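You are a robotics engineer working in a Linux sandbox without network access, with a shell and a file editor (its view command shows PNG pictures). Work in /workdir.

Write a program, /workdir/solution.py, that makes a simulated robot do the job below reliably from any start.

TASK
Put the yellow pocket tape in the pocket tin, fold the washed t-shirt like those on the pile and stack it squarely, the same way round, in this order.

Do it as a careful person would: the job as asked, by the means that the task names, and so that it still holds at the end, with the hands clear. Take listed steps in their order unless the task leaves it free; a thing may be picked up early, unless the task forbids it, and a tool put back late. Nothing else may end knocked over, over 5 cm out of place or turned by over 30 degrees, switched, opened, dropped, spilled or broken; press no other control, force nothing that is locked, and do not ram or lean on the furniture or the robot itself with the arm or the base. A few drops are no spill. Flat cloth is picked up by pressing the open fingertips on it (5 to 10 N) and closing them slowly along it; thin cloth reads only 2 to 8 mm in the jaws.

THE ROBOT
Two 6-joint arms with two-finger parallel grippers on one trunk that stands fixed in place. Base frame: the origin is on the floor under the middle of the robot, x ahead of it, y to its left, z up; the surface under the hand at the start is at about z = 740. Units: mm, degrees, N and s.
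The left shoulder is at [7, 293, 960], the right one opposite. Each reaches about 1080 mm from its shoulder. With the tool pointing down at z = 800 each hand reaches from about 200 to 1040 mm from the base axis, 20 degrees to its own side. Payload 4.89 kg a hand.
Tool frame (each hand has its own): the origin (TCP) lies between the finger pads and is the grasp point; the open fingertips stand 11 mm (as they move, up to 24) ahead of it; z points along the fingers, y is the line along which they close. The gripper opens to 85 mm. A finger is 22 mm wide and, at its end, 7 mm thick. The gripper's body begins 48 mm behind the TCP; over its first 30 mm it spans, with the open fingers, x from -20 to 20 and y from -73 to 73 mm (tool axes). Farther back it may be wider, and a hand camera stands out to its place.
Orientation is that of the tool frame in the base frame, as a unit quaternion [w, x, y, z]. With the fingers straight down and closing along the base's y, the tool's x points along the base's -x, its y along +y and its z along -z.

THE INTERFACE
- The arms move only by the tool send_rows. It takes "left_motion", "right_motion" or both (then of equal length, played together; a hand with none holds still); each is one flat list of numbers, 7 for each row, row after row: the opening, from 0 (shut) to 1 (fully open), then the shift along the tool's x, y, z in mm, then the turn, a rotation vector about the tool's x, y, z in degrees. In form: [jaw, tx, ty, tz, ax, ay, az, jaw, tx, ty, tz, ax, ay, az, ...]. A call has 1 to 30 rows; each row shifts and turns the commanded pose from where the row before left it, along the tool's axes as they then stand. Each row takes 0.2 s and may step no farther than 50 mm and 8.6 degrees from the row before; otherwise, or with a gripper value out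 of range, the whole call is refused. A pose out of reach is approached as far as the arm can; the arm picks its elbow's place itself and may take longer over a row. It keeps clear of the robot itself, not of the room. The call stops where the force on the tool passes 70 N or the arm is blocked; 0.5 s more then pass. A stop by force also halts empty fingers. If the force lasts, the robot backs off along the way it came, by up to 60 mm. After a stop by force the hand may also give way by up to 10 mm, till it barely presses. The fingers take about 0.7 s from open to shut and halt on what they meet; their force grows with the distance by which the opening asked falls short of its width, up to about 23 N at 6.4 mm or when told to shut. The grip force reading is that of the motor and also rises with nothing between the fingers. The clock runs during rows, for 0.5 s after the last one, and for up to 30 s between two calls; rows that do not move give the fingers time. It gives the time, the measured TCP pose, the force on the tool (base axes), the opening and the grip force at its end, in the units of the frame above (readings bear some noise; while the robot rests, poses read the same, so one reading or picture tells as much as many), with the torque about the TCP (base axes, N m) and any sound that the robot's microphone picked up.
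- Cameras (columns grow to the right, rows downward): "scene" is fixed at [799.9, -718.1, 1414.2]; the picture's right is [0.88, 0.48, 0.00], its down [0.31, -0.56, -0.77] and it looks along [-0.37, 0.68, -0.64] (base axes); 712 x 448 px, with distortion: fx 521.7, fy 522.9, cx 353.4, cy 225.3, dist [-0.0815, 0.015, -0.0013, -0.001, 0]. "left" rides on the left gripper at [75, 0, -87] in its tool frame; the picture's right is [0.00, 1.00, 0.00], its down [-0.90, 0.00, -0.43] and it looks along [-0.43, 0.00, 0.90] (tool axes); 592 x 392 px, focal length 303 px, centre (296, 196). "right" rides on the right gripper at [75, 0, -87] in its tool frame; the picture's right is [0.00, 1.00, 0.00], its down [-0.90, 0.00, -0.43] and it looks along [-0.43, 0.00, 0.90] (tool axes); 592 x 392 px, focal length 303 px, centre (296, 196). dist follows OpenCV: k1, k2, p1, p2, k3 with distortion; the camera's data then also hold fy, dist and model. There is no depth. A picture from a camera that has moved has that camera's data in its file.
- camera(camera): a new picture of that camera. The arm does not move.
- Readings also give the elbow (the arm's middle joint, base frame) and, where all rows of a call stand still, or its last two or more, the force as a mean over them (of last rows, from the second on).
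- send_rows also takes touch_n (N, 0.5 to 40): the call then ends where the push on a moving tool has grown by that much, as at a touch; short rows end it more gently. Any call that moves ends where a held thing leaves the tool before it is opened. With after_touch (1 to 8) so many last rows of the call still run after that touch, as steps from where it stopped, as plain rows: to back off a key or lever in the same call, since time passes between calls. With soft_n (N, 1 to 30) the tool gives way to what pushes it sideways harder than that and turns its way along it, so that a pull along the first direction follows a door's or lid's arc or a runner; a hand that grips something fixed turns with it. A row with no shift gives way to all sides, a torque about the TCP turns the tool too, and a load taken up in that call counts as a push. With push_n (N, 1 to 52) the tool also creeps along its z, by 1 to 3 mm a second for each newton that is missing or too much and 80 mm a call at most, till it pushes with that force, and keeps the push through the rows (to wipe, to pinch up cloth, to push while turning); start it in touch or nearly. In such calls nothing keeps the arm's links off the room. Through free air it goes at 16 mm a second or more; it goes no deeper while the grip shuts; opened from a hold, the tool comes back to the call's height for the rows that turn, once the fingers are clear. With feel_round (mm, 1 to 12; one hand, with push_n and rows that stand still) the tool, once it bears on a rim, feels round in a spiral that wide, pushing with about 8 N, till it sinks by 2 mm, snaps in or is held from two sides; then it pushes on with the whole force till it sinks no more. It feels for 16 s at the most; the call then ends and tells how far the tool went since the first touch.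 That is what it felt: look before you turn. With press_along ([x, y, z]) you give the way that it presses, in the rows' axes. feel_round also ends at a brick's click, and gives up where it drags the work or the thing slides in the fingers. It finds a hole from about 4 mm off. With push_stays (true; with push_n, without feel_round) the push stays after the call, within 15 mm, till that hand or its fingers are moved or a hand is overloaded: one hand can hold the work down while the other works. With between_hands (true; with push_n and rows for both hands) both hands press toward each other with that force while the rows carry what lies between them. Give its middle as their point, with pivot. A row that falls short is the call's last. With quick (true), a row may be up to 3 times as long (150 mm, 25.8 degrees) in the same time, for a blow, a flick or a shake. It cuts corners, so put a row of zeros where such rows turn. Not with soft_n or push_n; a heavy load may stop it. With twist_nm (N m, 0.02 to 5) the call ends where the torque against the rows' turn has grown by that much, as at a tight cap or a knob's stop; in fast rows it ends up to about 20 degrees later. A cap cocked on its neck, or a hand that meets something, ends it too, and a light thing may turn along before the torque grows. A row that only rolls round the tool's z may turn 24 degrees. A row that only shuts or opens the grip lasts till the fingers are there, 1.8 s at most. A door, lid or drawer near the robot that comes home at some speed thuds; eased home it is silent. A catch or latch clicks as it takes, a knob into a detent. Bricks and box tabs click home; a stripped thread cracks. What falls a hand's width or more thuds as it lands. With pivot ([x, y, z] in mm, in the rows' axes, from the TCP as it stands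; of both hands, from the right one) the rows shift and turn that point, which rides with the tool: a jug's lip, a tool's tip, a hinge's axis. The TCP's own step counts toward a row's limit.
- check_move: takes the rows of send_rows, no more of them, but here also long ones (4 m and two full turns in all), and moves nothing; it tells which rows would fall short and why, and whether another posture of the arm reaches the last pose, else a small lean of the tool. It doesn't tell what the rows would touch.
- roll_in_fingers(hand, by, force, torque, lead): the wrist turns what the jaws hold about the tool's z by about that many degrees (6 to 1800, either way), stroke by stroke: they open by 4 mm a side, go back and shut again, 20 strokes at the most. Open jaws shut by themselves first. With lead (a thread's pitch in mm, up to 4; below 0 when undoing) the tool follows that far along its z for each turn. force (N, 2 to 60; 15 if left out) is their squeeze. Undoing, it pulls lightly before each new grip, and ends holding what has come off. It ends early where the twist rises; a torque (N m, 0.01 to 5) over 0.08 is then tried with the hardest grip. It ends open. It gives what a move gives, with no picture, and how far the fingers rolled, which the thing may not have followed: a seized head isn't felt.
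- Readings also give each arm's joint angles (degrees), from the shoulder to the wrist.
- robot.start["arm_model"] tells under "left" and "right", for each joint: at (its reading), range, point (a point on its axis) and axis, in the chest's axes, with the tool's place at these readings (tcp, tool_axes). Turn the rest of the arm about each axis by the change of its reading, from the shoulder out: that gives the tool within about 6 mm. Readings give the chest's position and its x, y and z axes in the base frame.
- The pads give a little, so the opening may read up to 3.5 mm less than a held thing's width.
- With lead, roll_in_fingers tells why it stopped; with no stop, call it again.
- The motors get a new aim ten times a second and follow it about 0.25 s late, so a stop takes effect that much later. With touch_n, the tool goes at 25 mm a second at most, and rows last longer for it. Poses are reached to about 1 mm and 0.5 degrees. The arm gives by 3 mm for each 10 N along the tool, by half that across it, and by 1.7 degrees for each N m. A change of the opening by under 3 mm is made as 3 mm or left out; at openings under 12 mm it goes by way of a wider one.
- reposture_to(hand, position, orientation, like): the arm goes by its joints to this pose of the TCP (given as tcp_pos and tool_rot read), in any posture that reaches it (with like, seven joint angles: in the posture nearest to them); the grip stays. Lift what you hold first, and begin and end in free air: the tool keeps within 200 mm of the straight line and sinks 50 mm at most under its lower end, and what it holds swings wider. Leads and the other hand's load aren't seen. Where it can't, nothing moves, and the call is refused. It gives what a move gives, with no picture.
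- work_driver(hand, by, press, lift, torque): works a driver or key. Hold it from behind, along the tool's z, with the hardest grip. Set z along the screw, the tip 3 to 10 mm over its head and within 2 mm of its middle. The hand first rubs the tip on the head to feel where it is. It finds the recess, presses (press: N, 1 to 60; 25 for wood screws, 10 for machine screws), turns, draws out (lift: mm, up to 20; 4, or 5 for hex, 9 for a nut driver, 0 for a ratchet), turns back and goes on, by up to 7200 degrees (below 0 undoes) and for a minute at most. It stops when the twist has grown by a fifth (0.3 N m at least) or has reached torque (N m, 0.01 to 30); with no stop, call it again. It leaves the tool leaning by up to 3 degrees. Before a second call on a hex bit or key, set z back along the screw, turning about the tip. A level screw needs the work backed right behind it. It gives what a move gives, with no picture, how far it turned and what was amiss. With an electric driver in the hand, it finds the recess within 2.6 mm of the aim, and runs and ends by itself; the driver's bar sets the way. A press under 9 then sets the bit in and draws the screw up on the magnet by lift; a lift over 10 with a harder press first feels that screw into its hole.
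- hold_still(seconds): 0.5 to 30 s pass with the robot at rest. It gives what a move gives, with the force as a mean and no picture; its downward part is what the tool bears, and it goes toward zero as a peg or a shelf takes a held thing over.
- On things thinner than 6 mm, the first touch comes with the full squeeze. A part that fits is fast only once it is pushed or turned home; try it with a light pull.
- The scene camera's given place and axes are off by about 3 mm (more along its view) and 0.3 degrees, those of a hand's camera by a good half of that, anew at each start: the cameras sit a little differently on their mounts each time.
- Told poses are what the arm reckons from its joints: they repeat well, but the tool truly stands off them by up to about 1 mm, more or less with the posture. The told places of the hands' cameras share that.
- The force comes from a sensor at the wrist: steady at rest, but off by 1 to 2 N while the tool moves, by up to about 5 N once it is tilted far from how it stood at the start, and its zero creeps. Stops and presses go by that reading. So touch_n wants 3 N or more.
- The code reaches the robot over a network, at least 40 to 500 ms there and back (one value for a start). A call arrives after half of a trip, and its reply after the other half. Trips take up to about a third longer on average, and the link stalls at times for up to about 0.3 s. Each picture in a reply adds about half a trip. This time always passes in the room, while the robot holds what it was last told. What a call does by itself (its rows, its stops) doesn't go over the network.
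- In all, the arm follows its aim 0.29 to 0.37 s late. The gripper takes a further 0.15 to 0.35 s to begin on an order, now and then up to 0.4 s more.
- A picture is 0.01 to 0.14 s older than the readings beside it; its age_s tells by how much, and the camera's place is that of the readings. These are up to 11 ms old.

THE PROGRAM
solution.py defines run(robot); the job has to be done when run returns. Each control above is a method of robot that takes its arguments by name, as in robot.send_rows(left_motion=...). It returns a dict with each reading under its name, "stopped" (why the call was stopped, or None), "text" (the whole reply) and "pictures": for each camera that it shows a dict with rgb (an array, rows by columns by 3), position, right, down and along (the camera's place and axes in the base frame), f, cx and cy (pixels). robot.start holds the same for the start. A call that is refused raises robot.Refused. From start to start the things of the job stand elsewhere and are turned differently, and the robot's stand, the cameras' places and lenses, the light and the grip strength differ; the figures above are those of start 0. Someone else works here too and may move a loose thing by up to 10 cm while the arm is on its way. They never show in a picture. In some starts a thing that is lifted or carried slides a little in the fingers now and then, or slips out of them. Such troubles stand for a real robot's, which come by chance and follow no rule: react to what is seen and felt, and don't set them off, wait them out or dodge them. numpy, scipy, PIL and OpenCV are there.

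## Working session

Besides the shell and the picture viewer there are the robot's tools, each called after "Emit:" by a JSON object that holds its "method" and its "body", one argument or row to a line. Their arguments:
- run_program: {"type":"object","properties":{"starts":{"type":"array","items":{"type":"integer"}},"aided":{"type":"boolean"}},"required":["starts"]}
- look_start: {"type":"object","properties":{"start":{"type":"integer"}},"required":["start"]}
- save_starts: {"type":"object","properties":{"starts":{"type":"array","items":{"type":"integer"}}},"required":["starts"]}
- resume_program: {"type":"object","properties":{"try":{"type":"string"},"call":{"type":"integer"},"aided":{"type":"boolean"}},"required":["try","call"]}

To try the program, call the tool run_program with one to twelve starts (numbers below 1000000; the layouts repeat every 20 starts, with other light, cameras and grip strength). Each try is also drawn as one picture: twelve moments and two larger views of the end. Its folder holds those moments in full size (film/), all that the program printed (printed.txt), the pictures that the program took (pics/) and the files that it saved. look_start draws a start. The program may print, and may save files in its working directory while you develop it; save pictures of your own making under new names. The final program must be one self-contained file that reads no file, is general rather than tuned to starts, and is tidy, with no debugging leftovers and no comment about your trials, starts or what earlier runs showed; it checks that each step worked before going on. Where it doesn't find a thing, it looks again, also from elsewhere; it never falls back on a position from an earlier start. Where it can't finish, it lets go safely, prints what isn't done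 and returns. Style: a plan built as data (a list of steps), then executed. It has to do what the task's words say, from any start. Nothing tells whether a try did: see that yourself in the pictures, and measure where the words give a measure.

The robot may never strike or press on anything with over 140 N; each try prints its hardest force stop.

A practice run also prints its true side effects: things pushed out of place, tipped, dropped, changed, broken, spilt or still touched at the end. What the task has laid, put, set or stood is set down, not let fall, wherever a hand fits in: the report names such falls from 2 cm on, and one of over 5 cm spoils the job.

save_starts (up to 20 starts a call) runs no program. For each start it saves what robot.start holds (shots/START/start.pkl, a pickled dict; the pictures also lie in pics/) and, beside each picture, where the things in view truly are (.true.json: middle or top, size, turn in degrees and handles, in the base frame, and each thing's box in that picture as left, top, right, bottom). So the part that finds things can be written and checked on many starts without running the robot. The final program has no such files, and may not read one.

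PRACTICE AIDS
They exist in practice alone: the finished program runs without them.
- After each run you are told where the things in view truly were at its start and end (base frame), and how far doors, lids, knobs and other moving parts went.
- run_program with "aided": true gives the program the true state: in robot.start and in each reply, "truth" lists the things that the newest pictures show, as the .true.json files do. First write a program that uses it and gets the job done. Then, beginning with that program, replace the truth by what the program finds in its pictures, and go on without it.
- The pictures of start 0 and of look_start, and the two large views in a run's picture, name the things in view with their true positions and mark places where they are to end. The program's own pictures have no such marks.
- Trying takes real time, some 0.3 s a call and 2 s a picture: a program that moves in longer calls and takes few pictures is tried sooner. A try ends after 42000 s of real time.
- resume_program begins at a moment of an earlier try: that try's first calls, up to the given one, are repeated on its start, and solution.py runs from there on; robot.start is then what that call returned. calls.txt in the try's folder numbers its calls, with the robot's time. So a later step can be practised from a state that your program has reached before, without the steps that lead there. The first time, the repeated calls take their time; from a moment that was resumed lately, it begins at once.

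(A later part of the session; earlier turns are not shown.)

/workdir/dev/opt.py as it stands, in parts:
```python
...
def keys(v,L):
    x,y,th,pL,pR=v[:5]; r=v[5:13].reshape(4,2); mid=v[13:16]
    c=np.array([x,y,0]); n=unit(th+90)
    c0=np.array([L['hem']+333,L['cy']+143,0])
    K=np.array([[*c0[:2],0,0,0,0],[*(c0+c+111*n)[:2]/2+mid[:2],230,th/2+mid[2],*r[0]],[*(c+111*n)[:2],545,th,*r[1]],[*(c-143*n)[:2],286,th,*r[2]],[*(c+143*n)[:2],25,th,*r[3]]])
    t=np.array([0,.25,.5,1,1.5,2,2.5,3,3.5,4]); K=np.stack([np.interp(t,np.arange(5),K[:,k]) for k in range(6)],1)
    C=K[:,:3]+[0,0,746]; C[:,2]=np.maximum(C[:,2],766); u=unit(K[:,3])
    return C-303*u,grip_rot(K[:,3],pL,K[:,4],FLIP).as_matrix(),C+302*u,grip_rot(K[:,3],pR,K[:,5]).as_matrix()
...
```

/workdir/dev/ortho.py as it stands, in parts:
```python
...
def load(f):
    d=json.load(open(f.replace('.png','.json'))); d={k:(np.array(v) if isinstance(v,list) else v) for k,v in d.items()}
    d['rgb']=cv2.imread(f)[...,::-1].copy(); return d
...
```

```bash
cd /workdir; cat dev/lib.py; cat dev/plan.py; cat dev/e7.py; cat dev/test_vis.py; cat dev/test_plan.py; cat dev/views.py; cat dev/layouts.py
```

```text
import numpy as np, cv2, time, pickle
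from scipy.spatial.transform import Rotation as Rot, Slerp

DOWN = Rot.from_quat([0, 1, 0, 0])
def quat(q): return Rot.from_quat([q[1], q[2], q[3], q[0]])
def wxyz(r):
    q = r.as_quat(); return [float(q[3]), float(q[0]), float(q[1]), float(q[2])]
def down(yaw=0, lean=0, toward=0):
    """fingers down, turned by yaw about z, then fingertips swung by lean toward the azimuth"""
    a = np.radians(toward)
    return Rot.from_rotvec(np.radians(lean) * np.array([np.sin(a), -np.cos(a), 0])) * Rot.from_euler('z', yaw, degrees=True) * DOWN

class Bot:
    def __init__(s, robot):
        s.r = robot; s.last = dict(robot.start); s.n = 0; s.t0 = time.time()
        s.jaw = {h: min(1.0, robot.start[h + '_grip_width'] / 85) for h in ('left', 'right')}
        for h in s.jaw:
            if s.jaw[h] < 0.15: s.jaw[h] = 0.0
    def pos(s, h): return np.array(s.last[h + '_tcp_pos'], float)
    def rot(s, h): return quat(s.last[h + '_tool_rot'])
    def force(s, h): return np.array(s.last[h + '_force'], float)
    def take(s, rep):
        s.last.update(rep); return rep
    def say(s, tag=''):
        L = s.last
        print(tag, 't=%.1f (%d)' % (L['time'], time.time() - s.t0), L['stopped'], *['| %s %s F%s w%.1f g%.1f' % (h[0], L[h + '_tcp_pos'], L[h + '_force'], L[h + '_grip_width'], L[h + '_finger_force']) for h in ('left', 'right')])
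    def rows(s, h, poses):
        p, R = s.pos(h), s.rot(h); out = []
        for q, Q, j in poses:
            out += [float(j), *R.inv().apply(q - p), *(R.inv() * Q).as_rotvec(degrees=True)]
            p, R = q, Q
        return [round(float(v), 3) for v in out]
    def play(s, paths, **kw):
        n = max(len(v) for v in paths.values()); rep = None
        paths = {h: v + [v[-1]] * (n - len(v)) for h, v in paths.items()}
        for i in range(0, n, 30):
            rep = s.take(s.r.send_rows(**{h + '_motion': s.rows(h, v[i:i + 30]) for h, v in paths.items()}, **kw))
            for h, v in paths.items(): s.jaw[h] = v[i:i + 30][-1][2]
            for line in rep['text'].split('\n'):
                if 'reach' in line or 'short' in line or ':' not in line: print('   !!', line)
            if rep['stopped']: break
        return rep
    def go(s, step=40, turn=7.5, hold=0, **kw):
        """left=/right= list of (pos, rot, jaw) waypoints; None keeps"""
        W = {h: kw.pop(h) for h in ('left', 'right') if h in kw}
        W = {h: (w if isinstance(w, list) else [w]) for h, w in W.items()}
        cur = {h: (s.pos(h), s.rot(h), s.jaw[h]) for h in W}; paths = {h: [] for h in W}
        for k in range(max(len(w) for w in W.values())):
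            nxt = {}; n = 1
            for h, w in W.items():
                t = tuple(w[min(k, len(w) - 1)]) + (None, None)
                nxt[h] = (cur[h][0] if t[0] is None else np.array(t[0], float), cur[h][1] if t[1] is None else t[1], cur[h][2] if t[2] is None else t[2])
                n = max(n, int(np.ceil(np.linalg.norm(nxt[h][0] - cur[h][0]) / step)), int(np.ceil(np.degrees((cur[h][1].inv() * nxt[h][1]).magnitude()) / turn)))
            for h in W:
                rv = (cur[h][1].inv() * nxt[h][1]).as_rotvec()
                for i in range(1, n + 1):
                    u = i / n
                    paths[h].append((cur[h][0] + u * (nxt[h][0] - cur[h][0]), cur[h][1] * Rot.from_rotvec(u * rv), cur[h][2] + u * (nxt[h][2] - cur[h][2])))
            cur = nxt
        for h in W: paths[h] += [paths[h][-1]] * hold
        return s.play(paths, **kw)
    def still(s, jaws, **kw):
        return s.play({h: [(s.pos(h), s.rot(h), j) for j in js] for h, js in jaws.items()}, **kw)
    def pic(s, cam):
        rep = s.r.camera(camera=cam)
        if 'truth' in rep: s.last['truth'] = rep['truth']
        return rep['pictures'][cam]
    def truth(s, name):
        return [t for t in s.last.get('truth', []) if name in t['name'] and 'centre' in t]
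    def look(s, h, eye, at, jaw=None):
        """put the hand's camera at eye looking at a point, picture upright (camera above the fingers)"""
        eye, at = np.array(eye, float), np.array(at, float)
        al = (at - eye) / np.linalg.norm(at - eye); rt = np.cross(al, [0, 0, 1]); rt /= np.linalg.norm(rt); dn = np.cross(al, rt)
        C = np.array([[0, 1, 0], [-0.903, 0, -0.43], [-0.43, 0, 0.903]]).T
        R = Rot.from_matrix(np.array([rt, dn, al]).T @ C.T)
        return (eye - R.apply([75, 0, -87]), R, jaw)
    def pinch(s, spots, opening=0.5, z=740, push=7, nrows=10):
        """spots: hand -> (xy, rot)"""
        ahead = 11 + 13 * np.sqrt(max(0, 1 - opening ** 2))
        s.go(**{h: (np.r_[p[:2], z + 6] - R.apply([0, 0, ahead + 4]), R, opening) for h, (p, R) in spots.items()}, step=30)
        s.say('above')
        for h in spots:
            s.go(**{h: (s.pos(h) + s.rot(h).apply([0, 0, 25]),)}, step=3, touch_n=4); s.say('touch')
        for h in spots:
            s.still({h: [opening] * 3 + list(np.linspace(opening, 0, nrows)) + [0] * 3}, push_n=push); s.say('shut')
    def cloth(s):
        t = s.truth('washed')
        if t: print('   cloth', {k: v for k, v in t[0].items() if k not in ('name', 'corners', 'box')})

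from scipy.optimize import minimize
def rect(c, ang, a, b):
    u, n = unit(ang)[:2], unit(ang + 90)[:2]
    return np.array([c[:2] + i * a / 2 * u + j * b / 2 * n for i, j in ((1, 1), (-1, 1), (-1, -1), (1, -1))])
def sep(P, Q):
    best = -1e9
    for A, B in ((P, Q), (Q, P)):
        for k in range(4):
            d = A[(k + 1) % 4] - A[k]; n = np.array([d[1], -d[0]]) / np.linalg.norm(d); best = max(best, ((B - A[k]) @ n).min())
    return best
def pen(a, t): return (np.maximum(0, t - np.asarray(a)) ** 2).sum()
def interp(K, t): return np.stack([np.interp(t, np.arange(len(K)), K[:, k]) for k in range(K.shape[1])], 1)
class Line:
    """two hands holding a line; keys are rows of x, y, h, theta, roll left, roll right"""
    def __init__(s, span, pl, pr, flip=False): s.span, s.pl, s.pr, s.flip = span, pl, pr, flip
    def poses(s, K):
        C = K[:, :3] + [0, 0, 746]; u = unit(K[:, 3]) * s.span / 2
        return C - u, grip_rot(K[:, 3], s.pl, K[:, 4]), C + u, grip_rot(K[:, 3], s.pr, K[:, 5], s.flip)
    def margins(s, K):
        a, A, b, B = s.poses(interp(K, np.arange(0, len(K) - 0.9, 0.5)))
        return margins(a, A.as_matrix(), b, B.as_matrix())[0]
    def run(s, b, K, step=35, hold=0):
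        t = np.linspace(0, len(K) - 1, 60 * len(K)); a, A, c, C = s.poses(interp(K, t))
        ang = lambda R: np.degrees((R[:-1].inv() * R[1:]).magnitude())
        d = np.max([np.linalg.norm(np.diff(a, axis=0), axis=1) / step, np.linalg.norm(np.diff(c, axis=0), axis=1) / step, ang(A) / 7, ang(C) / 7], 0)
        d = np.r_[0, np.cumsum(d + 1e-9)]; n = int(np.ceil(d[-1])) + 2
        w = np.r_[1 / 3, 2 / 3, np.ones(max(0, n - 4)), 2 / 3, 1 / 3]; w = np.cumsum(w) / w.sum() * d[-1]
        a, A, c, C = s.poses(interp(K, np.r_[np.interp(w, d, t), [t[-1]] * hold]))
        return b.play({'left': [(a[i], A[i], 0) for i in range(len(a))], 'right': [(c[i], C[i], 0) for i in range(len(a))]})
def room(S, L):
    return [sep(S, rect(np.array(L['tin']), L['tin'][2], 130, 100)), sep(S, rect(np.array(L['pile']), L['pile'][2], 385, 305)), S[:, 0].min() - L['hem'] + 35, L['hem'] + 762 - S[:, 0].max()]
def side_keys(v, L, P):
    x, y, th, pL, pR = v[:5]; r = v[5:11].reshape(3, 2); mid = v[11:14]
    c = np.array([x, y, 0]); n = unit(th + 90); c0 = np.array([L['hem'] + 333, L['cy'] + 143, 0])
    K = np.array([[*c0[:2], 20, 0, 0, 0], [*(c0 + c + 111 * n)[:2] / 2 + mid[:2], 230, th / 2 + mid[2], *r[0]], [*(c + 111 * n)[:2], 545, th, *r[1]],
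                  [*(c - 143 * n)[:2], 291, th, *r[2]], [*(c + 113 * n)[:2], 35, th, P['roll'], P['roll']], [*(c + 143 * n)[:2], 32, th, P['roll'], P['roll']]])
    return Line(605, pL, pR), K
def plan_sides(L, P):
    def cost(v):
        line, K = side_keys(v, L, P); x, y, th = v[:3]; c = np.array([x, y, 766]); n = unit(th + 90)
        mc = Line(226, v[14], v[15], True).margins(np.array([[x, y, 20, th - 90, 0, 0], [x, y, 200, th - 90, 0, 0]]))
        return pen(line.margins(K), 30) + pen(mc, 30) + pen(room(rect(c, th, 690, 290), L), 25) + 0.2 * (v[3:5] ** 2).sum() + 0.02 * (v[5:11] ** 2).sum() + 0.002 * (v[11:13] ** 2).sum() + .02 * v[13] ** 2 + 0.2 * (v[14:] ** 2).sum()
    r = min((minimize(cost, np.r_[L['hem'] + 340, L['cy'], th, 0, 15, np.zeros(11)], method='BFGS', options=dict(maxiter=50, eps=0.05)) for th in (-30, -55)), key=lambda r: r.fun)
    line, K = side_keys(r.x, L, P); print('sides', r.fun, np.round(r.x), np.round(line.margins(K).min(0)))
    return r.x[:3], line, K
def cross_keys(v, S, P):
    x, y, ph, pL, pR = v[:5]; u = unit(ph); e = np.array([x, y, 0]); c0 = np.array([*S[:2], 0])
    K = np.array([[*c0[:2], 20, S[2] - 90, 0, 0], [*(c0 + e + 360 * u)[:2] / 2, 200, (S[2] + ph) / 2 - 90, *v[5:7]], [*(e + 360 * u)[:2], 390, ph - 90, *v[7:9]],
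                  [*(e + 20 * u)[:2], 50, ph - 90, P['roll2'], P['roll2']], [x, y, 42, ph - 90, P['roll2'], P['roll2']]])
    return Line(226, pL, pR, True), K
def plan_cross(L, S, P, want):
    def cost(v):
        line, K = cross_keys(v, S, P); c = np.r_[v[:2], 0] + 182 * unit(v[2])
        return pen(line.margins(K), 25) + pen(room(rect(c, v[2], 370, 290), L), 25) + 0.2 * (v[3:5] ** 2).sum() + 0.02 * (v[5:9] ** 2).sum() + 0.002 * ((v[:2] - want[:2]) ** 2).sum() + 0.2 * (v[2] - want[2]) ** 2
    r = minimize(cost, np.r_[want, np.zeros(6)], method='BFGS', options=dict(maxiter=60, eps=0.05))
    line, K = cross_keys(r.x, S, P); print('cross', r.fun, np.round(r.x), np.round(line.margins(K).min(0)))
    return r.x[:3], line, K

def pinch(b, spots, opening=0.5, z=742, push=7):
    def low(R):
        M = R.as_matrix(); return (11 + 13 * np.sqrt(1 - opening ** 2)) * -M[2, 2] + 11 * abs(M[2, 0])
    b.go(**{h: [(np.r_[p[:2], z + 90], R, opening), (np.r_[p[:2], z + low(R) + 20], R, opening)] for h, (p, R) in spots.items()}, step=45)
    b.go(**{h: (np.r_[p[:2], z + low(R) + 4], R, opening) for h, (p, R) in spots.items()}, step=10); b.say('above')
    n = int(round(opening / 0.125))
    b.still({h: [opening] * 4 + list(np.linspace(opening, 0, n + 1)[1:]) + [0] for h in spots}, push_n=push); b.say('shut')
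def release(b, hands, opening=0.4):
    b.still({h: [opening] for h in hands}); b.say('open')
    b.go(**{h: [(b.pos(h) - b.rot(h).apply([0, 0, 35]),), (b.pos(h) - b.rot(h).apply([0, 0, 35]) + [0, 0, 70],)] for h in hands}, step=35); b.say('off')
def topview(b, x, y, z=1130):
    b.go(right=([x + 40, y, z], down(0, 25.5, 180), 1), step=48, turn=8.4); return b.pic('right')
def tape_aided(b):
    t = b.truth('tape')[0]; tin = b.truth('tin')[0]
    yaw = (t['yaw'] + 45) % 90 - 45; p = t['centre'][:2]
    b.go(left=[(p + [860], down(yaw), .95), (p + [766],)], step=45); b.still({'left': [.5]}); b.say('tape')
    yaw = (tin['yaw'] + 90 + 90) % 180 - 90; q = tin['centre'][:2]
    b.go(left=[(p + [830],), (q + [830], down(yaw)), (q + [776],)]); b.go(left=(q + [760],), step=3, touch_n=4); b.say('set')
    b.still({'left': [.78]}); b.go(left=(q + [900],)); b.say('tape done')
def layout_aided(b):
    sh = b.truth('washed')[0]; cx, cy = sh['centre'][:2]; tin = b.truth('tin')[0]
    topview(b, cx - 140, cy - 500); p = max(b.truth('folded'), key=lambda t: t['centre'][2]); b.pic('scene')
    return dict(hem=cx - 367, cy=cy, tin=(*tin['centre'][:2], tin['yaw']), pile=(*p['centre'][:2], p['yaw'] + 90))
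def glide(b, K, flip, step=35, hold=0):
    """right hand through rows of x, y, z, theta, pitch, roll"""
    K = np.array(K, float); R = grip_rot(K[:, 3], K[:, 4], K[:, 5], flip)
    print('   reach', np.round(skeleton('right', K[:, :3], R.as_matrix())[1]))
    return b.go(right=[(K[i, :3], R[i], 0) for i in range(len(K))], step=step, hold=hold)
def piles(b, tag):
    b.pic('right'); print(tag, [(t['centre'], t['yaw'], t['tilt']) for t in b.truth('folded')])
def shove(b, c, ph, side, dist, lean, step):
    n = unit(ph + 90) * side; R = down(ph - 90, lean, ph + 90 * side); a = np.radians(lean)
    z = 744.5 + 11 * (np.cos(a) + np.sin(a)); off = 143 + 11 * (np.cos(a) + np.sin(a))
    p = np.r_[c[:2], z] - (off + 25) * n
    b.go(right=[(np.r_[p[:2], 900], R, 1), (p + [0, 0, 20],)], step=45); b.go(right=(p,), step=10); b.say('down')
    b.go(right=(p + 30 * n,), step=6); b.say('met'); b.pic('right')
    b.go(right=(p + (25 + dist) * n,), step=step); b.say('pushed'); b.pic('right')
    b.go(right=[(p + dist * n,), (p + dist * n + 150 * UP,)], step=30)
    return np.r_[c[:2], 0] + dist * n
def run(robot):
    import os; k = int(os.getcwd().split('start')[-1])
    b = Bot(robot)
    sh = b.truth('washed')[0]; cx, cy = sh['centre'][:2]
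    b.go(right=([cx - 100, cy - 430, 1200], down(0, 25.5, 180)), left=([cx - 100, cy + 430, 1200], down(0, 25.5, 180)))
    L = b.pic('left'); R = b.pic('right')
    print('PILE', [(t['centre'], t['yaw'], t['size']) for t in b.truth('folded')])
    pickle.dump({'left': L, 'right': R, 'truth': b.last['truth']}, open('views.pkl', 'wb'))
    p = max(b.truth('folded'), key=lambda t: t['centre'][2]); c = np.array(p['centre']); ph = p['yaw'] + 90
    lean = (0, 15, 25, 15)[k % 4]; step = (10, 10, 20, 25)[k % 4]; print('lean', lean, 'step', step)
    for side, dist in ((-1, 110), (1, 170), (-1, 60)):
        c = shove(b, c, ph, side, dist, lean, step); print('want', np.round(c))
        topview(b, c[0], c[1], 1100); piles(b, 'got')
import sys,pickle,time
exec(''.join(open(f'/workdir/dev/src/{f}.py').read() for f in ('a_head','b_vision','c_arm')))
from views import views
from layouts import layout
for k in range(20):
    d=views(k); L=layout(k); s=pickle.load(open(f'/workdir/shots/{k}/start.pkl','rb'))
    V=[View(d['left']),View(d['right'])]; V2=V+[View(s['pictures'][h]) for h in NAMES]
    t=[t for t in d['truth'] if 'tape' in t['name']][0]
    T=dict(tape=(*t['centre'][:2],t['yaw']),tin=L['tin'],shirt=(L['hem'],L['cy'],0),pile=L['pile'])
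    out=[]; t0=time.time()
    for th,per in ((TAPE,90),(TIN,180),(SHIRT,360),(PILE,360)):
        p=locate(V2 if th is SHIRT else V,th)
        out.append('%s %s'%(th.name,None if p is None else '%5.1f %5.1f %5.1f'%(*(p-T[th.name])[:2],wrap((p-T[th.name])[2],per))))
    print(k,' | '.join(out),np.array(table_depth(V2))-L['hem'],'%.1f'%(time.time()-t0))
import sys,pickle,time
exec(''.join(open(f'/workdir/dev/src/{f}.py').read() for f in ('a_head','b_vision','c_arm','d_plan')))
from layouts import layout
np.set_printoptions(linewidth=200,suppress=True)
_pf=plan_fold; N=[0]
def plan_fold(*a):
    N[0]+=1; return _pf(*a)
for k in map(int,sys.argv[1:]):
    L=layout(k); t0=time.time(); N[0]=0
    shirt=np.array([L['hem'],L['cy'],0.]); pile=np.array(L['pile'],float); far=L['hem']+752
    try: sides,strip,back,left=plan_layout(shirt,np.array(L['tin'],float),pile,800,(L['hem']-38,far))
    except Trouble as e: print(k,e,N); continue
    t=time.time()-t0; n=N[0]
    cross,m=plan_fold(strip,shifted(pile,-back,left),CROSS_FOLD,800,far)
    print(k,'strip',np.round(placed(strip,[(340,0)])[0]),strip[2],'back',back,'left',left,'spot',np.round(shifted(pile,-back,left)),'t %.0f n %d'%(t,n))
    for P in (sides,cross):
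        print('    m',np.round(margins(P,far).min(0)),'yaw',np.round(P[0,:,3]),np.round(P[-1,:,3]),'lean',[tuple(int(v) for v in r) for r in np.round(np.linalg.norm(P[::4,:,4:],axis=-1))],flush=True)
import pickle,numpy as np
def views(k):
    d=pickle.load(open(f'/workdir/runs/{"006" if k<12 else "008"}_start{k}/views.pkl','rb'))
    for h in ('left','right'):
        d[h]={a:(np.array(v) if isinstance(v,list) else v) for a,v in d[h].items()}
    return d
import json,numpy as np
PILE={0:(518,-887,-93),1:(458,-738,-106),2:(561,-800,-89),3:(448,-759,-101),4:(541,-856,-89),5:(480,-746,-106),6:(587,-823,-94),7:(422,-690,-85),8:(584,-806,-90),9:(558,-677,-98),10:(541,-810,-101),11:(651,-755,-79),12:(481,-806,-87),13:(511,-608,-93),14:(516,-787,-86),15:(494,-649,-84),16:(533,-698,-96),17:(649,-924,-103),18:(610,-775,-89),19:(606,-827,-69)}
def layout(i):
    T={}
    for c in ['scene','left','right']:
        for t in json.load(open(f'/workdir/shots/{i}/pics/000_{c}.true.json'))['things']:
            if 'centre' in t: T[t['name'].split()[0]]=t
    cx,cy=T['washed']['centre'][:2]; hem=cx-367
    p=PILE.get(i,(hem+280,cy-510,-90))
    return dict(hem=hem,cy=cy,tin=(*T['pocket']['centre'][:2],T['pocket']['yaw']),pile=(p[0],p[1],p[2]+90))
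```

View /workdir/start0/pics/000_scene.png

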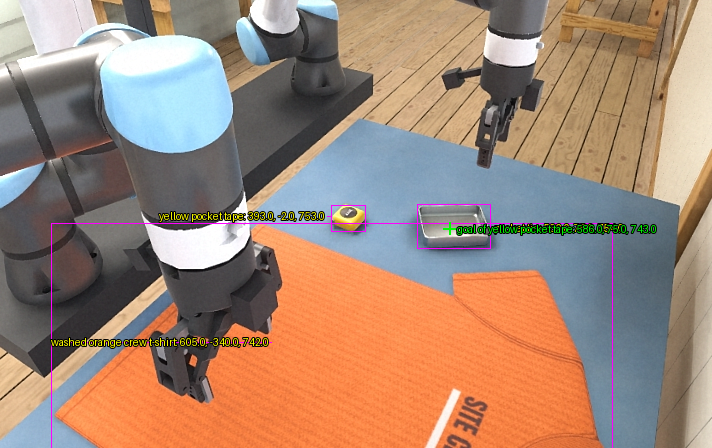

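```bash
cd /workdir; cat dev/e6.py; ls runs/007_start1 runs/007_start1/pics; cat runs/007_start1/printed.txt | cut -c1-400; cat dev/mont.py dev/ortho.py dev/mk.sh
```

```text
VAR = {(288, 157): dict(roll=0, roll2=0, how='T1', op=1.0), (292, 149): dict(roll=-25, roll2=25, how='T1', op=0.5),
       (269, 178): dict(roll=0, roll2=25, how='hang'), (322, 275): dict(roll=-25, roll2=25, how='drag'),
       (383, 127): dict(roll=0, roll2=0, how='mid'), (394, 154): dict(roll=-25, roll2=0, how='drag')}
def run(robot):
    import os; print(os.getcwd())
    b = Bot(robot)
    P = VAR[tuple(int(v) for v in b.truth('tape')[0]['centre'][:2])]; print(P)
    L = layout_aided(b); tape_aided(b)
    S, line, K = plan_sides(L, P)
    a, A, c, C = line.poses(K)
    b.go(left=(a[0] + [0, 60, 100], A[0]), right=(c[0] + [0, 0, 150], C[0]), step=48)
    pinch(b, {'left': (a[0], A[0]), 'right': (c[0], C[0])})
    line.run(b, K[:3], 40, 3); b.say('up'); b.pic('scene'); b.cloth()
    line.run(b, K[2:4], 35); b.say('rev'); b.pic('scene'); b.cloth()
    line.run(b, K[3:], 35); b.say('laid')
    release(b, ['left', 'right'])
    b.go(left=([450, 250, 1000], down(0)), step=48); topview(b, *S[:2], 1170); b.cloth(); b.say('strip')
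    u, n = unit(S[2]), unit(S[2] + 90)
    pile = np.array([*L['pile'][:2], 799 + 4]); ph = L['pile'][2]; up, npl = unit(ph), unit(ph + 90); Z = UP
    watch = b.look('left', [pile[0] + 120, max(pile[1] + 660, -120), 1100], pile + [0, 0, 100], 1)
    def see(tag): b.say(tag); b.pic('left'); b.cloth()
    def mid_carry(p0, th0):
        e = pile - 181 * up
        glide(b, [[*p0[:2], 950, th0 - 90, 0, 0], [*(p0 * .6 + .4 * (e + 350 * up))[:2], 1190, (th0 + ph) / 2 - 90, 0, 10], [*(e + 350 * up + 390 * Z), ph - 90, 0, 25]], True, 40, 2)
        b.go(left=watch, step=48, turn=8.4); see('hang')
        glide(b, [[*(e + 175 * up + 215 * Z), ph - 90, 0, 25]], True); see('half')
        glide(b, [[*(e + 15 * up + 55 * Z), ph - 90, 0, 25], [*(e + 42 * Z), ph - 90, 0, 25]], True); see('laid')
    if P['how'] == 'T1':
        p0 = np.r_[S[:2], 0]
        pinch(b, {'right': (p0, grip_rot(S[2] - 90, 0, 0, True))}, P['op'], z=744)
        mid_carry(p0, S[2])
    else:
        E, line, K = plan_cross(L, S, P, np.array([L['hem'] + 200, L['cy'] - 120, -20 if P['how'] == 'drag' else -30]))
        a, A, c, C = line.poses(K)
        b.go(left=(a[0] + [0, 30, 130], A[0]), right=(c[0] + [0, 0, 130], C[0]), step=48)
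        pinch(b, {'left': (a[0], A[0]), 'right': (c[0], C[0])}, z=745)
        line.run(b, K[:3], 40, 2); b.say('up'); b.pic('scene'); b.cloth()
        line.run(b, K[2:], 35); b.say('laid')
        release(b, ['left', 'right'] if P['how'] == 'mid' else ['left'])
        g = pile - 181 * up - 113 * npl; p0 = c[-1]; r2 = P['roll2']
        if P['how'] == 'mid':
            b.go(left=([450, 250, 1000], down(0)), step=48); topview(b, *(np.r_[E[:2], 0] + 180 * unit(E[2]))[:2]); b.cloth()
            p0 = np.r_[E[:2], 0] + 30 * unit(E[2])
            pinch(b, {'right': (p0, grip_rot(E[2] - 90, 0, 0, True))}, 0.5, z=750)
            mid_carry(p0, E[2])
        elif P['how'] == 'hang':
            b.go(left=watch, step=48, turn=8.4); see('packet')
            d0, d = unit(E[2] + 32), unit(ph + 32)
            glide(b, [[*(p0 + 60 * d0 + 200 * Z), E[2] - 70, 20, 10]], True); see('lift')
            glide(b, [[*(p0 + 130 * d0 + 450 * Z), E[2] - 58, 32, 15], [*(g + 410 * d + 470 * Z), ph - 58, 32, 30]], True, 40, 2); see('hang')
            glide(b, [[*(g + 200 * d + 240 * Z), ph - 65, 25, 25]], True); see('half')
            glide(b, [[*(g + 15 * d + 55 * Z), ph - 90, 0, 25], [*(g + 42 * Z), ph - 90, 0, 25]], True); see('laid')
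        else:
            b.go(left=watch, step=48, turn=8.4); see('packet')
            glide(b, [[*(p0 * .8 + g * .2)[:2], 890, E[2] - 90, 10, 10], [*(p0 * .5 + g * .5)[:2] + [30, -30], 880, E[2] - 90, 10, 10]], True); see('half')
            glide(b, [[*(g + 42 * Z), ph - 90, 0, 25]], True); see('laid')
    release(b, ['right'])
    topview(b, *pile[:2], 1100); see('end')
runs/007_start1:
calls.txt
film
film.png
pics
printed.txt
solution.py

runs/007_start1/pics:
000_left.json
000_left.png
000_right.json
000_right.png
000_scene.json
000_scene.png
002_right.json
002_right.png
003_scene.json
003_scene.png
019_scene.json
019_scene.png
021_scene.json
021_scene.png
029_right.json
029_right.png
037_left.json
037_left.png
040_left.json
040_left.png
042_left.json
042_left.png
047_right.json
047_right.png
048_left.json
048_left.png
/workdir/runs/007_start1
{'roll': 0, 'roll2': 0, 'how': 'T1', 'op': 1.0}
tape t=8.6 (20) None | l [287.7, 157.6, 765.9] F[-0.5, -0.1, 2.5] w51.9 g24.8 | r [505.1, -689.4, 1130.1] F[0.7, 0.8, 0.1] w85.0 g0.1
set t=15.6 (37) stopped in row 5 (left hand): the force on the tool changed by as much as was asked; the commanded pose now lies on the row's line, as far along as the tool got | l [535.2, 205.7, 769.8] F[0.1, -1.1, 0.3] w51.9 g25.3 | r [505.1, -689.5, 1130.1] F[0.4, 0.3, 0.1] w85.0 g0.0
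tape done t=18.7 (43) None | l [534.8, 206.8, 899.9] F[-0.4, -0.8, 0.8] w66.3 g0.1 | r [505.1, -689.4, 1130.1] F[0.0, 0.2, 0.2] w85.0 g0.1
sides 9.502857238864948 [ 550. -237.  -55.   -0.    1.   -0.   -8.   -0.   20.   -0.   -0.    6.
    2.   -2.   -0.   -0.] [ 73. 108.  30.]
above t=36.9 (117) None | l [268.4, -46.7, 768.6] F[0.0, -1.5, 0.6] w42.5 g0.2 | r [873.3, -47.0, 768.6] F[-0.2, -0.1, 0.0] w42.9 g0.0
shut t=41.2 (298) None | l [269.1, -47.3, 765.9] F[-0.8, -2.3, 7.5] w3.9 g27.7 | r [873.6, -46.9, 766.6] F[0.4, -0.4, 6.4] w3.5 g27.9
up t=46.5 (558) None | l [467.1, 72.6, 1287.2] F[0.2, -1.5, -0.5] w3.5 g28.1 | r [816.1, -419.3, 1286.2] F[-1.1, 0.5, -1.5] w3.5 g27.6
   cloth {'centre': [666.0, -199.0, 1086.0], 'top_z': 1277.0, 'own_corners': [[458.0, 106.0, 1186.0], [444.0, 94.0, 890.0], [773.0, -348.0, 774.0], [794.0, -340.0, 1061.0]], 'lies_open': 0.09, 'neck': [846.0, -450.0, 1139.0]}
rev t=50.3 (716) None | l [258.1, -72.4, 1036.1] F[0.0, -1.2, -0.1] w3.5 g28.0 | r [607.5, -566.4, 1036.8] F[0.0, 0.3, -0.3] w3.5 g27.7
   cloth {'centre': [481.0, -329.0, 861.0], 'top_z': 1028.0, 'own_corners': [[251.0, -40.0, 935.0], [320.0, 2.0, 742.0], [753.0, -346.0, 741.0], [579.0, -490.0, 809.0]], 'lies_open': 0.33, 'neck': [639.0, -596.0, 890.0]}
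laid t=54.4 (872) None | l [490.6, 92.9, 778.1] F[-0.4, -2.1, 0.7] w3.5 g28.5 | r [840.0, -402.2, 777.3] F[-1.0, -0.1, -0.3] w3.5 g27.9
open t=56.1 (944) None | l [490.6, 92.8, 778.2] F[-0.6, -1.2, 0.4] w33.5 g0.1 | r [840.5, -402.3, 777.2] F[-0.7, -0.4, -0.1] w34.3 g0.0
off t=57.7 (966) None | l [491.3, 93.4, 883.5] F[-1.3, -0.9, 0.8] w33.5 g0.1 | r [840.8, -402.2, 882.5] F[-0.6, 0.1, -0.2] w34.3 g0.1
   cloth {'centre': [593.0, -249.0, 747.0], 'top_z': 769.0, 'own_corners': [[420.0, 78.0, 742.0], [346.0, 12.0, 742.0], [769.0, -332.0, 741.0], [639.0, -444.0, 745.0]], 'lies_open': 0.51, 'neck': [763.0, -507.0, 742.0]}
strip t=62.9 (983) None | l [450.0, 250.3, 999.3] F[0.2, -1.3, 0.5] w33.5 g0.1 | r [590.5, -237.2, 1170.2] F[0.4, 0.1, 0.0] w85.0 g0.1
above t=67.4 (1023) None | l [449.9, 250.3, 999.3] F[0.2, -1.0, 0.8] w33.5 g0.0 | r [550.3, -237.4, 759.0] F[-0.5, 0.1, 0.7] w85.0 g0.1
shut t=73.5 (1308) None | l [449.8, 250.4, 999.3] F[0.0, -1.2, 0.6] w33.5 g0.1 | r [550.4, -237.1, 768.4] F[-1.2, -0.9, 7.5] w7.4 g18.8
   reach [342. 235. 194.]
   !! left hand out of reach, approached as far as the arm can: row 14 (row 14: the arm can't take that pose from this posture; short by 24.0 mm and 6.0 degrees)
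hang t=83.1 (1630) None | l [547.0, -123.4, 1034.4] F[-0.9, -3.5, 1.1] w81.5 g0.1 | r [621.7, -785.8, 1188.8] F[-0.6, -0.9, -1.3] w7.0 g18.2
   cloth {'centre': [636.0, -788.0, 1013.0], 'top_z': 1199.0, 'own_corners': [[561.0, -754.0, 800.0], [628.0, -766.0, 875.0], [660.0, -739.0, 956.0], [643.0, -819.0, 920.0]], 'lies_open': 0.08, 'neck': [638.0, -795.0, 863.0]}
   reach [259.]
half t=86.0 (1726) None | l [546.9, -123.4, 1034.4] F[-1.0, -3.4, 0.9] w81.5 g0.0 | r [452.2, -736.7, 1018.2] F[-0.2, -1.3, -0.6] w7.0 g18.1
   cloth {'centre': [511.0, -751.0, 874.0], 'top_z': 1029.0, 'own_corners': [[563.0, -756.0, 800.0], [565.0, -745.0, 812.0], [538.0, -706.0, 806.0], [573.0, -796.0, 826.0]], 'lies_open': 0.13, 'neck': [581.0, -776.0, 800.0]}
   reach [56. 40.]
laid t=89.0 (1833) None | l [547.0, -123.5, 1034.4] F[-1.0, -3.5, 1.0] w81.5 g0.1 | r [283.7, -688.4, 844.9] F[0.6, -1.8, 0.3] w7.0 g18.9
   cloth {'centre': [430.0, -730.0, 824.0], 'top_z': 869.0, 'own_corners': [[562.0, -750.0, 800.0], [544.0, -747.0, 824.0], [499.0, -692.0, 814.0], [523.0, -789.0, 836.0]], 'lies_open': 0.2, 'neck': [562.0, -775.0, 811.0]}
open t=90.8 (1890) None | l [547.0, -123.4, 1034.4] F[-1.0, -3.5, 0.7] w81.5 g0.1 | r [284.0, -688.2, 845.3] F[-0.3, -1.6, -0.1] w34.3 g0.1
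off t=92.3 (1930) None | l [547.0, -123.3, 1034.4] F[-0.5, -3.6, 1.1] w81.5 g0.0 | r [269.2, -683.5, 946.2] F[-0.5, -1.1, -0.7] w34.3 g0.1
end t=95.5 (1942) None | l [547.2, -123.4, 1034.4] F[0.2, -3.1, 1.2] w81.5 g0.0 | r [497.9, -738.4, 1100.3] F[0.6, 0.2, 0.1] w85.0 g0.2
   cloth {'centre': [432.0, -730.0, 824.0], 'top_z': 872.0, 'own_corners': [[562.0, -751.0, 800.0], [545.0, -747.0, 823.0], [500.0, -692.0, 813.0], [525.0, -790.0, 835.0]], 'lies_open': 0.2, 'neck': [562.0, -776.0, 809.0]}
import cv2,sys,numpy as np
def mont(files,cols,w,out,labels=None):
    ims=[]
    for i,f in enumerate(files):
        im=cv2.imread(f) if isinstance(f,str) else f
        h=int(im.shape[0]*w/im.shape[1]); im=cv2.resize(im,(w,h),interpolation=cv2.INTER_AREA)
        if labels: cv2.putText(im,str(labels[i]),(5,20),0,0.6,(0,0,255),2)
        ims.append(im)
    H=max(i.shape[0] for i in ims)
    ims=[cv2.copyMakeBorder(i,0,H-i.shape[0],0,0,0) for i in ims]
    while len(ims)%cols: ims.append(np.zeros_like(ims[0]))
    cv2.imwrite(out,np.vstack([np.hstack(ims[i:i+cols]) for i in range(0,len(ims),cols)]))
if __name__=='__main__':
    mont(sys.argv[4:],int(sys.argv[2]),int(sys.argv[3]),sys.argv[1],[f.split('/')[-1][:-4] for f in sys.argv[4:]])
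import numpy as np, cv2, json
def load(f):
    d=json.load(open(f.replace('.png','.json'))); d={k:(np.array(v) if isinstance(v,list) else v) for k,v in d.items()}
    d['rgb']=cv2.imread(f)[...,::-1].copy(); return d
def project(c,P):
    v=P-c['position']; z=v@c['along']; z=np.where(z>1,z,1e-3); x=v@c['right']/z; y=v@c['down']/z
    if 'dist' in c:
        k1,k2,p1,p2,k3=c['dist']; r=x*x+y*y; g=1+k1*r+k2*r*r+k3*r**3
        x,y=x*g+2*p1*x*y+p2*(r+2*x*x), y*g+p1*(r+2*y*y)+2*p2*x*y
    return np.stack([c['f']*x+c['cx']-0.5,c.get('fy',c['f'])*y+c['cy']-0.5],-1)
def ortho(c,z,x0,x1,y0,y1,res=2.0,grid=100):
    """up = +x, left = +y"""
    X,Y=np.meshgrid(np.arange(x1,x0,-res),np.arange(y1,y0,-res),indexing='ij')
    uv=project(c,np.stack([X,Y,np.full_like(X,z)],-1)).astype(np.float32)
    im=cv2.remap(c['rgb'][...,::-1].copy(),uv[...,0],uv[...,1],cv2.INTER_CUBIC)
    px=lambda x,y:(int(round((y1-y)/res)),int(round((x1-x)/res)))
    if grid:
        for x in range(int(np.ceil(x0/grid))*grid,int(x1),grid):
            cv2.putText(im,str(x),(0,px(x,0)[1]+4),0,0.4,(0,255,0),1)
            for y in range(int(np.ceil(y0/grid))*grid,int(y1),grid): cv2.drawMarker(im,px(x,y),(0,255,0),0,5)
        for y in range(int(np.ceil(y0/grid))*grid,int(y1),grid): cv2.putText(im,str(y),(px(0,y)[0]-15,12),0,0.4,(0,255,0),1)
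    return im,px
#!/bin/bash
cat /workdir/dev/lib.py "$@" > /workdir/solution.py
```

```bash
cd /workdir; python3 - <<'E'
import json,pickle,glob
for d in sorted(glob.glob('shots/*'),key=lambda s:int(s.split('/')[1])):
    T={}
    for c in ['scene','left','right']:
        for t in json.load(open(f'{d}/pics/000_{c}.true.json'))['things']:
            if 'centre' in t: T[t['name']]=t
    s=pickle.load(open(d+'/start.pkl','rb'))
    print(d,[(k[:12],v['centre']) for k,v in T.items() if 'folded' not in k],s['chest position'] if 'chest position' in s else [k for k in s if 'chest' in k], s['left_tcp_pos'],s['right_tcp_pos'],s['left_grip_width'])
print(s.keys())
print(T)
E
python3 -c "import scipy,cv2,numpy;print(scipy.__version__,cv2.__version__,numpy.__version__)"
```

```text
shots/0 [('yellow pocke', [393.0, -2.0, 753.0]), ('washed orang', [605.0, -340.0, 742.0]), ('pocket tin', [586.0, 75.0, 754.0])] [0.1, 0.1, 960.0] [646.0, 29.4, 976.0] [547.8, -503.0, 996.1] 85.1
shots/1 [('yellow pocke', [288.0, 157.0, 753.0]), ('washed orang', [605.0, -190.0, 742.0]), ('pocket tin', [535.0, 206.0, 754.0])] [-0.0, 0.2, 960.1] [589.4, 244.9, 998.2] [654.4, -224.3, 988.0] 85.0
shots/2 [('yellow pocke', [413.0, 112.0, 753.0]), ('washed orang', [655.0, -240.0, 742.0]), ('pocket tin', [571.0, 213.0, 754.0])] [-0.0, 0.1, 960.0] [528.0, 188.9, 1055.8] [504.7, -243.3, 1041.6] 85.1
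shots/3 [('yellow pocke', [322.0, 275.0, 753.0]), ('washed orang', [605.0, -190.0, 742.0]), ('pocket tin', [457.0, 156.0, 754.0])] [0.1, -0.1, 960.0] [651.0, 256.3, 995.5] [646.4, -305.3, 980.4] 85.2
shots/4 [('yellow pocke', [400.0, 119.0, 753.0]), ('washed orang', [705.0, -290.0, 742.0]), ('pocket tin', [659.0, 160.0, 754.0])] [-0.2, 0.1, 960.1] [522.2, 204.2, 1072.3] [593.4, -325.1, 1011.1] 85.2
shots/5 [('yellow pocke', [292.0, 149.0, 753.0]), ('washed orang', [605.0, -190.0, 742.0]), ('pocket tin', [521.0, 225.0, 754.0])] [0.1, 0.1, 960.0] [574.7, 226.6, 997.2] [602.8, -264.9, 975.8] 85.1
shots/6 [('yellow pocke', [337.0, 211.0, 753.0]), ('washed orang', [655.0, -240.0, 742.0]), ('pocket tin', [566.0, 151.0, 754.0])] [-0.1, 0.0, 960.0] [580.7, 167.0, 1031.7] [653.3, -268.4, 993.3] 85.2
shots/7 [('yellow pocke', [269.0, 178.0, 753.0]), ('washed orang', [605.0, -190.0, 742.0]), ('pocket tin', [487.0, 229.0, 754.0])] [0.2, -0.0, 960.0] [598.1, 273.2, 1005.9] [608.1, -306.2, 1003.0] 85.1
shots/8 [('yellow pocke', [401.0, 55.0, 753.0]), ('washed orang', [705.0, -290.0, 742.0]), ('pocket tin', [571.0, 31.0, 754.0])] [0.0, 0.2, 960.0] [551.9, 95.6, 1016.4] [551.8, -343.9, 996.5] 85.1
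shots/9 [('yellow pocke', [428.0, 325.0, 753.0]), ('washed orang', [705.0, -140.0, 742.0]), ('pocket tin', [513.0, 187.0, 754.0])] [-0.1, -0.0, 959.9] [526.2, 291.8, 1060.1] [631.9, -143.5, 978.7] 85.1
shots/10 [('yellow pocke', [383.0, 127.0, 753.0]), ('washed orang', [655.0, -240.0, 742.0]), ('pocket tin', [539.0, 259.0, 754.0])] [-0.1, -0.0, 959.9] [537.6, 159.2, 1015.3] [669.5, -255.7, 989.5] 85.1
shots/11 [('yellow pocke', [518.0, 168.0, 753.0]), ('washed orang', [755.0, -190.0, 742.0]), ('pocket tin', [662.0, 255.0, 754.0])] [0.2, 0.1, 960.1] [671.8, 287.4, 1069.8] [617.3, -268.9, 1003.5] 85.1
shots/12 [('yellow pocke', [350.0, 97.0, 753.0]), ('washed orang', [655.0, -290.0, 742.0]), ('pocket tin', [540.0, 158.0, 754.0])] [-0.2, 0.1, 959.9] [543.0, 138.0, 1064.8] [484.5, -281.4, 1071.4] 85.3
shots/13 [('yellow pocke', [366.0, 325.0, 753.0]), ('washed orang', [705.0, -140.0, 742.0]), ('pocket tin', [565.0, 200.0, 754.0])] [0.1, 0.0, 959.9] [570.2, 311.2, 1058.2] [646.3, -159.2, 1050.0] 85.3
shots/14 [('yellow pocke', [480.0, 58.0, 753.0]), ('washed orang', [705.0, -240.0, 742.0]), ('pocket tin', [663.0, 204.0, 754.0])] [0.0, -0.1, 959.9] [589.8, 193.2, 979.2] [695.1, -300.9, 975.7] 85.2
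shots/15 [('yellow pocke', [394.0, 154.0, 753.0]), ('washed orang', [655.0, -140.0, 742.0]), ('pocket tin', [596.0, 351.0, 754.0])] [-0.0, 0.1, 960.1] [686.5, 331.1, 1007.9] [601.0, -254.0, 1069.0] 85.3
shots/16 [('yellow pocke', [402.0, 119.0, 753.0]), ('washed orang', [705.0, -190.0, 742.0]), ('pocket tin', [558.0, 258.0, 754.0])] [0.1, -0.1, 960.2] [616.5, 277.6, 1060.6] [647.0, -219.6, 1033.1] 85.1
shots/17 [('yellow pocke', [382.0, 9.0, 753.0]), ('washed orang', [705.0, -340.0, 742.0]), ('pocket tin', [550.0, 147.0, 754.0])] [0.1, -0.2, 959.9] [546.3, 124.9, 1072.9] [508.9, -398.4, 1027.9] 85.2
shots/18 [('yellow pocke', [368.0, 263.0, 753.0]), ('washed orang', [705.0, -190.0, 742.0]), ('pocket tin', [567.0, 154.0, 754.0])] [-0.3, 0.0, 960.1] [546.6, 241.0, 1031.6] [653.8, -326.3, 975.8] 85.2
shots/19 [('yellow pocke', [384.0, 220.0, 753.0]), ('washed orang', [655.0, -240.0, 742.0]), ('pocket tin', [524.0, 89.0, 754.0])] [-0.0, -0.1, 959.9] [653.1, 173.1, 997.4] [603.3, -306.6, 1046.9] 85.2
dict_keys(['stopped', 'text', 'time', 'left_tcp_pos', 'left_tool_rot', 'left_force', 'left_torque', 'left_grip_width', 'left_finger_force', 'left_joint angles', 'left_elbow', 'right_tcp_pos', 'right_tool_rot', 'right_force', 'right_torque', 'right_grip_width', 'right_finger_force', 'right_joint angles', 'right_elbow', 'chest position', 'chest axes', 'pictures', 'arm_model'])
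{'yellow pocket tape': {'name': 'yellow pocket tape', 'centre': [384.0, 220.0, 753.0], 'size': [52.0, 52.0, 26.0], 'yaw': 7.0, 'tilt': 0, 'foot_top_z': [740.0, 766.0]}, 'washed orange crew t-shirt': {'name': 'washed orange crew t-shirt', 'centre': [655.0, -240.0, 742.0], 'corners': [[288.0, 9.0, 742.0], [288.0, -489.0, 742.0], [828.0, -612.0, 742.0], [828.0, 132.0, 742.0]], 'top_z': 747.0, 'own_corners': [[288.0, 9.0, 742.0], [288.0, -489.0, 742.0], [837.0, -602.0, 741.0], [837.0, 122.0, 741.0]], 'lies_open': 1.0, 'neck': [968.0, -240.0, 742.0], 'box': [99, 0, 585, 333]}, 'pocket tin': {'name': 'pocket tin', 'centre': [524.0, 89.0, 754.0], 'size': [130.0, 100.0, 28.0], 'yaw': 27.0, 'tilt': 0, 'foot_top_z': [740.0, 768.0], 'box': [589, 14, 592, 45]}}
1.16.1 4.12.0 2.3.5
```

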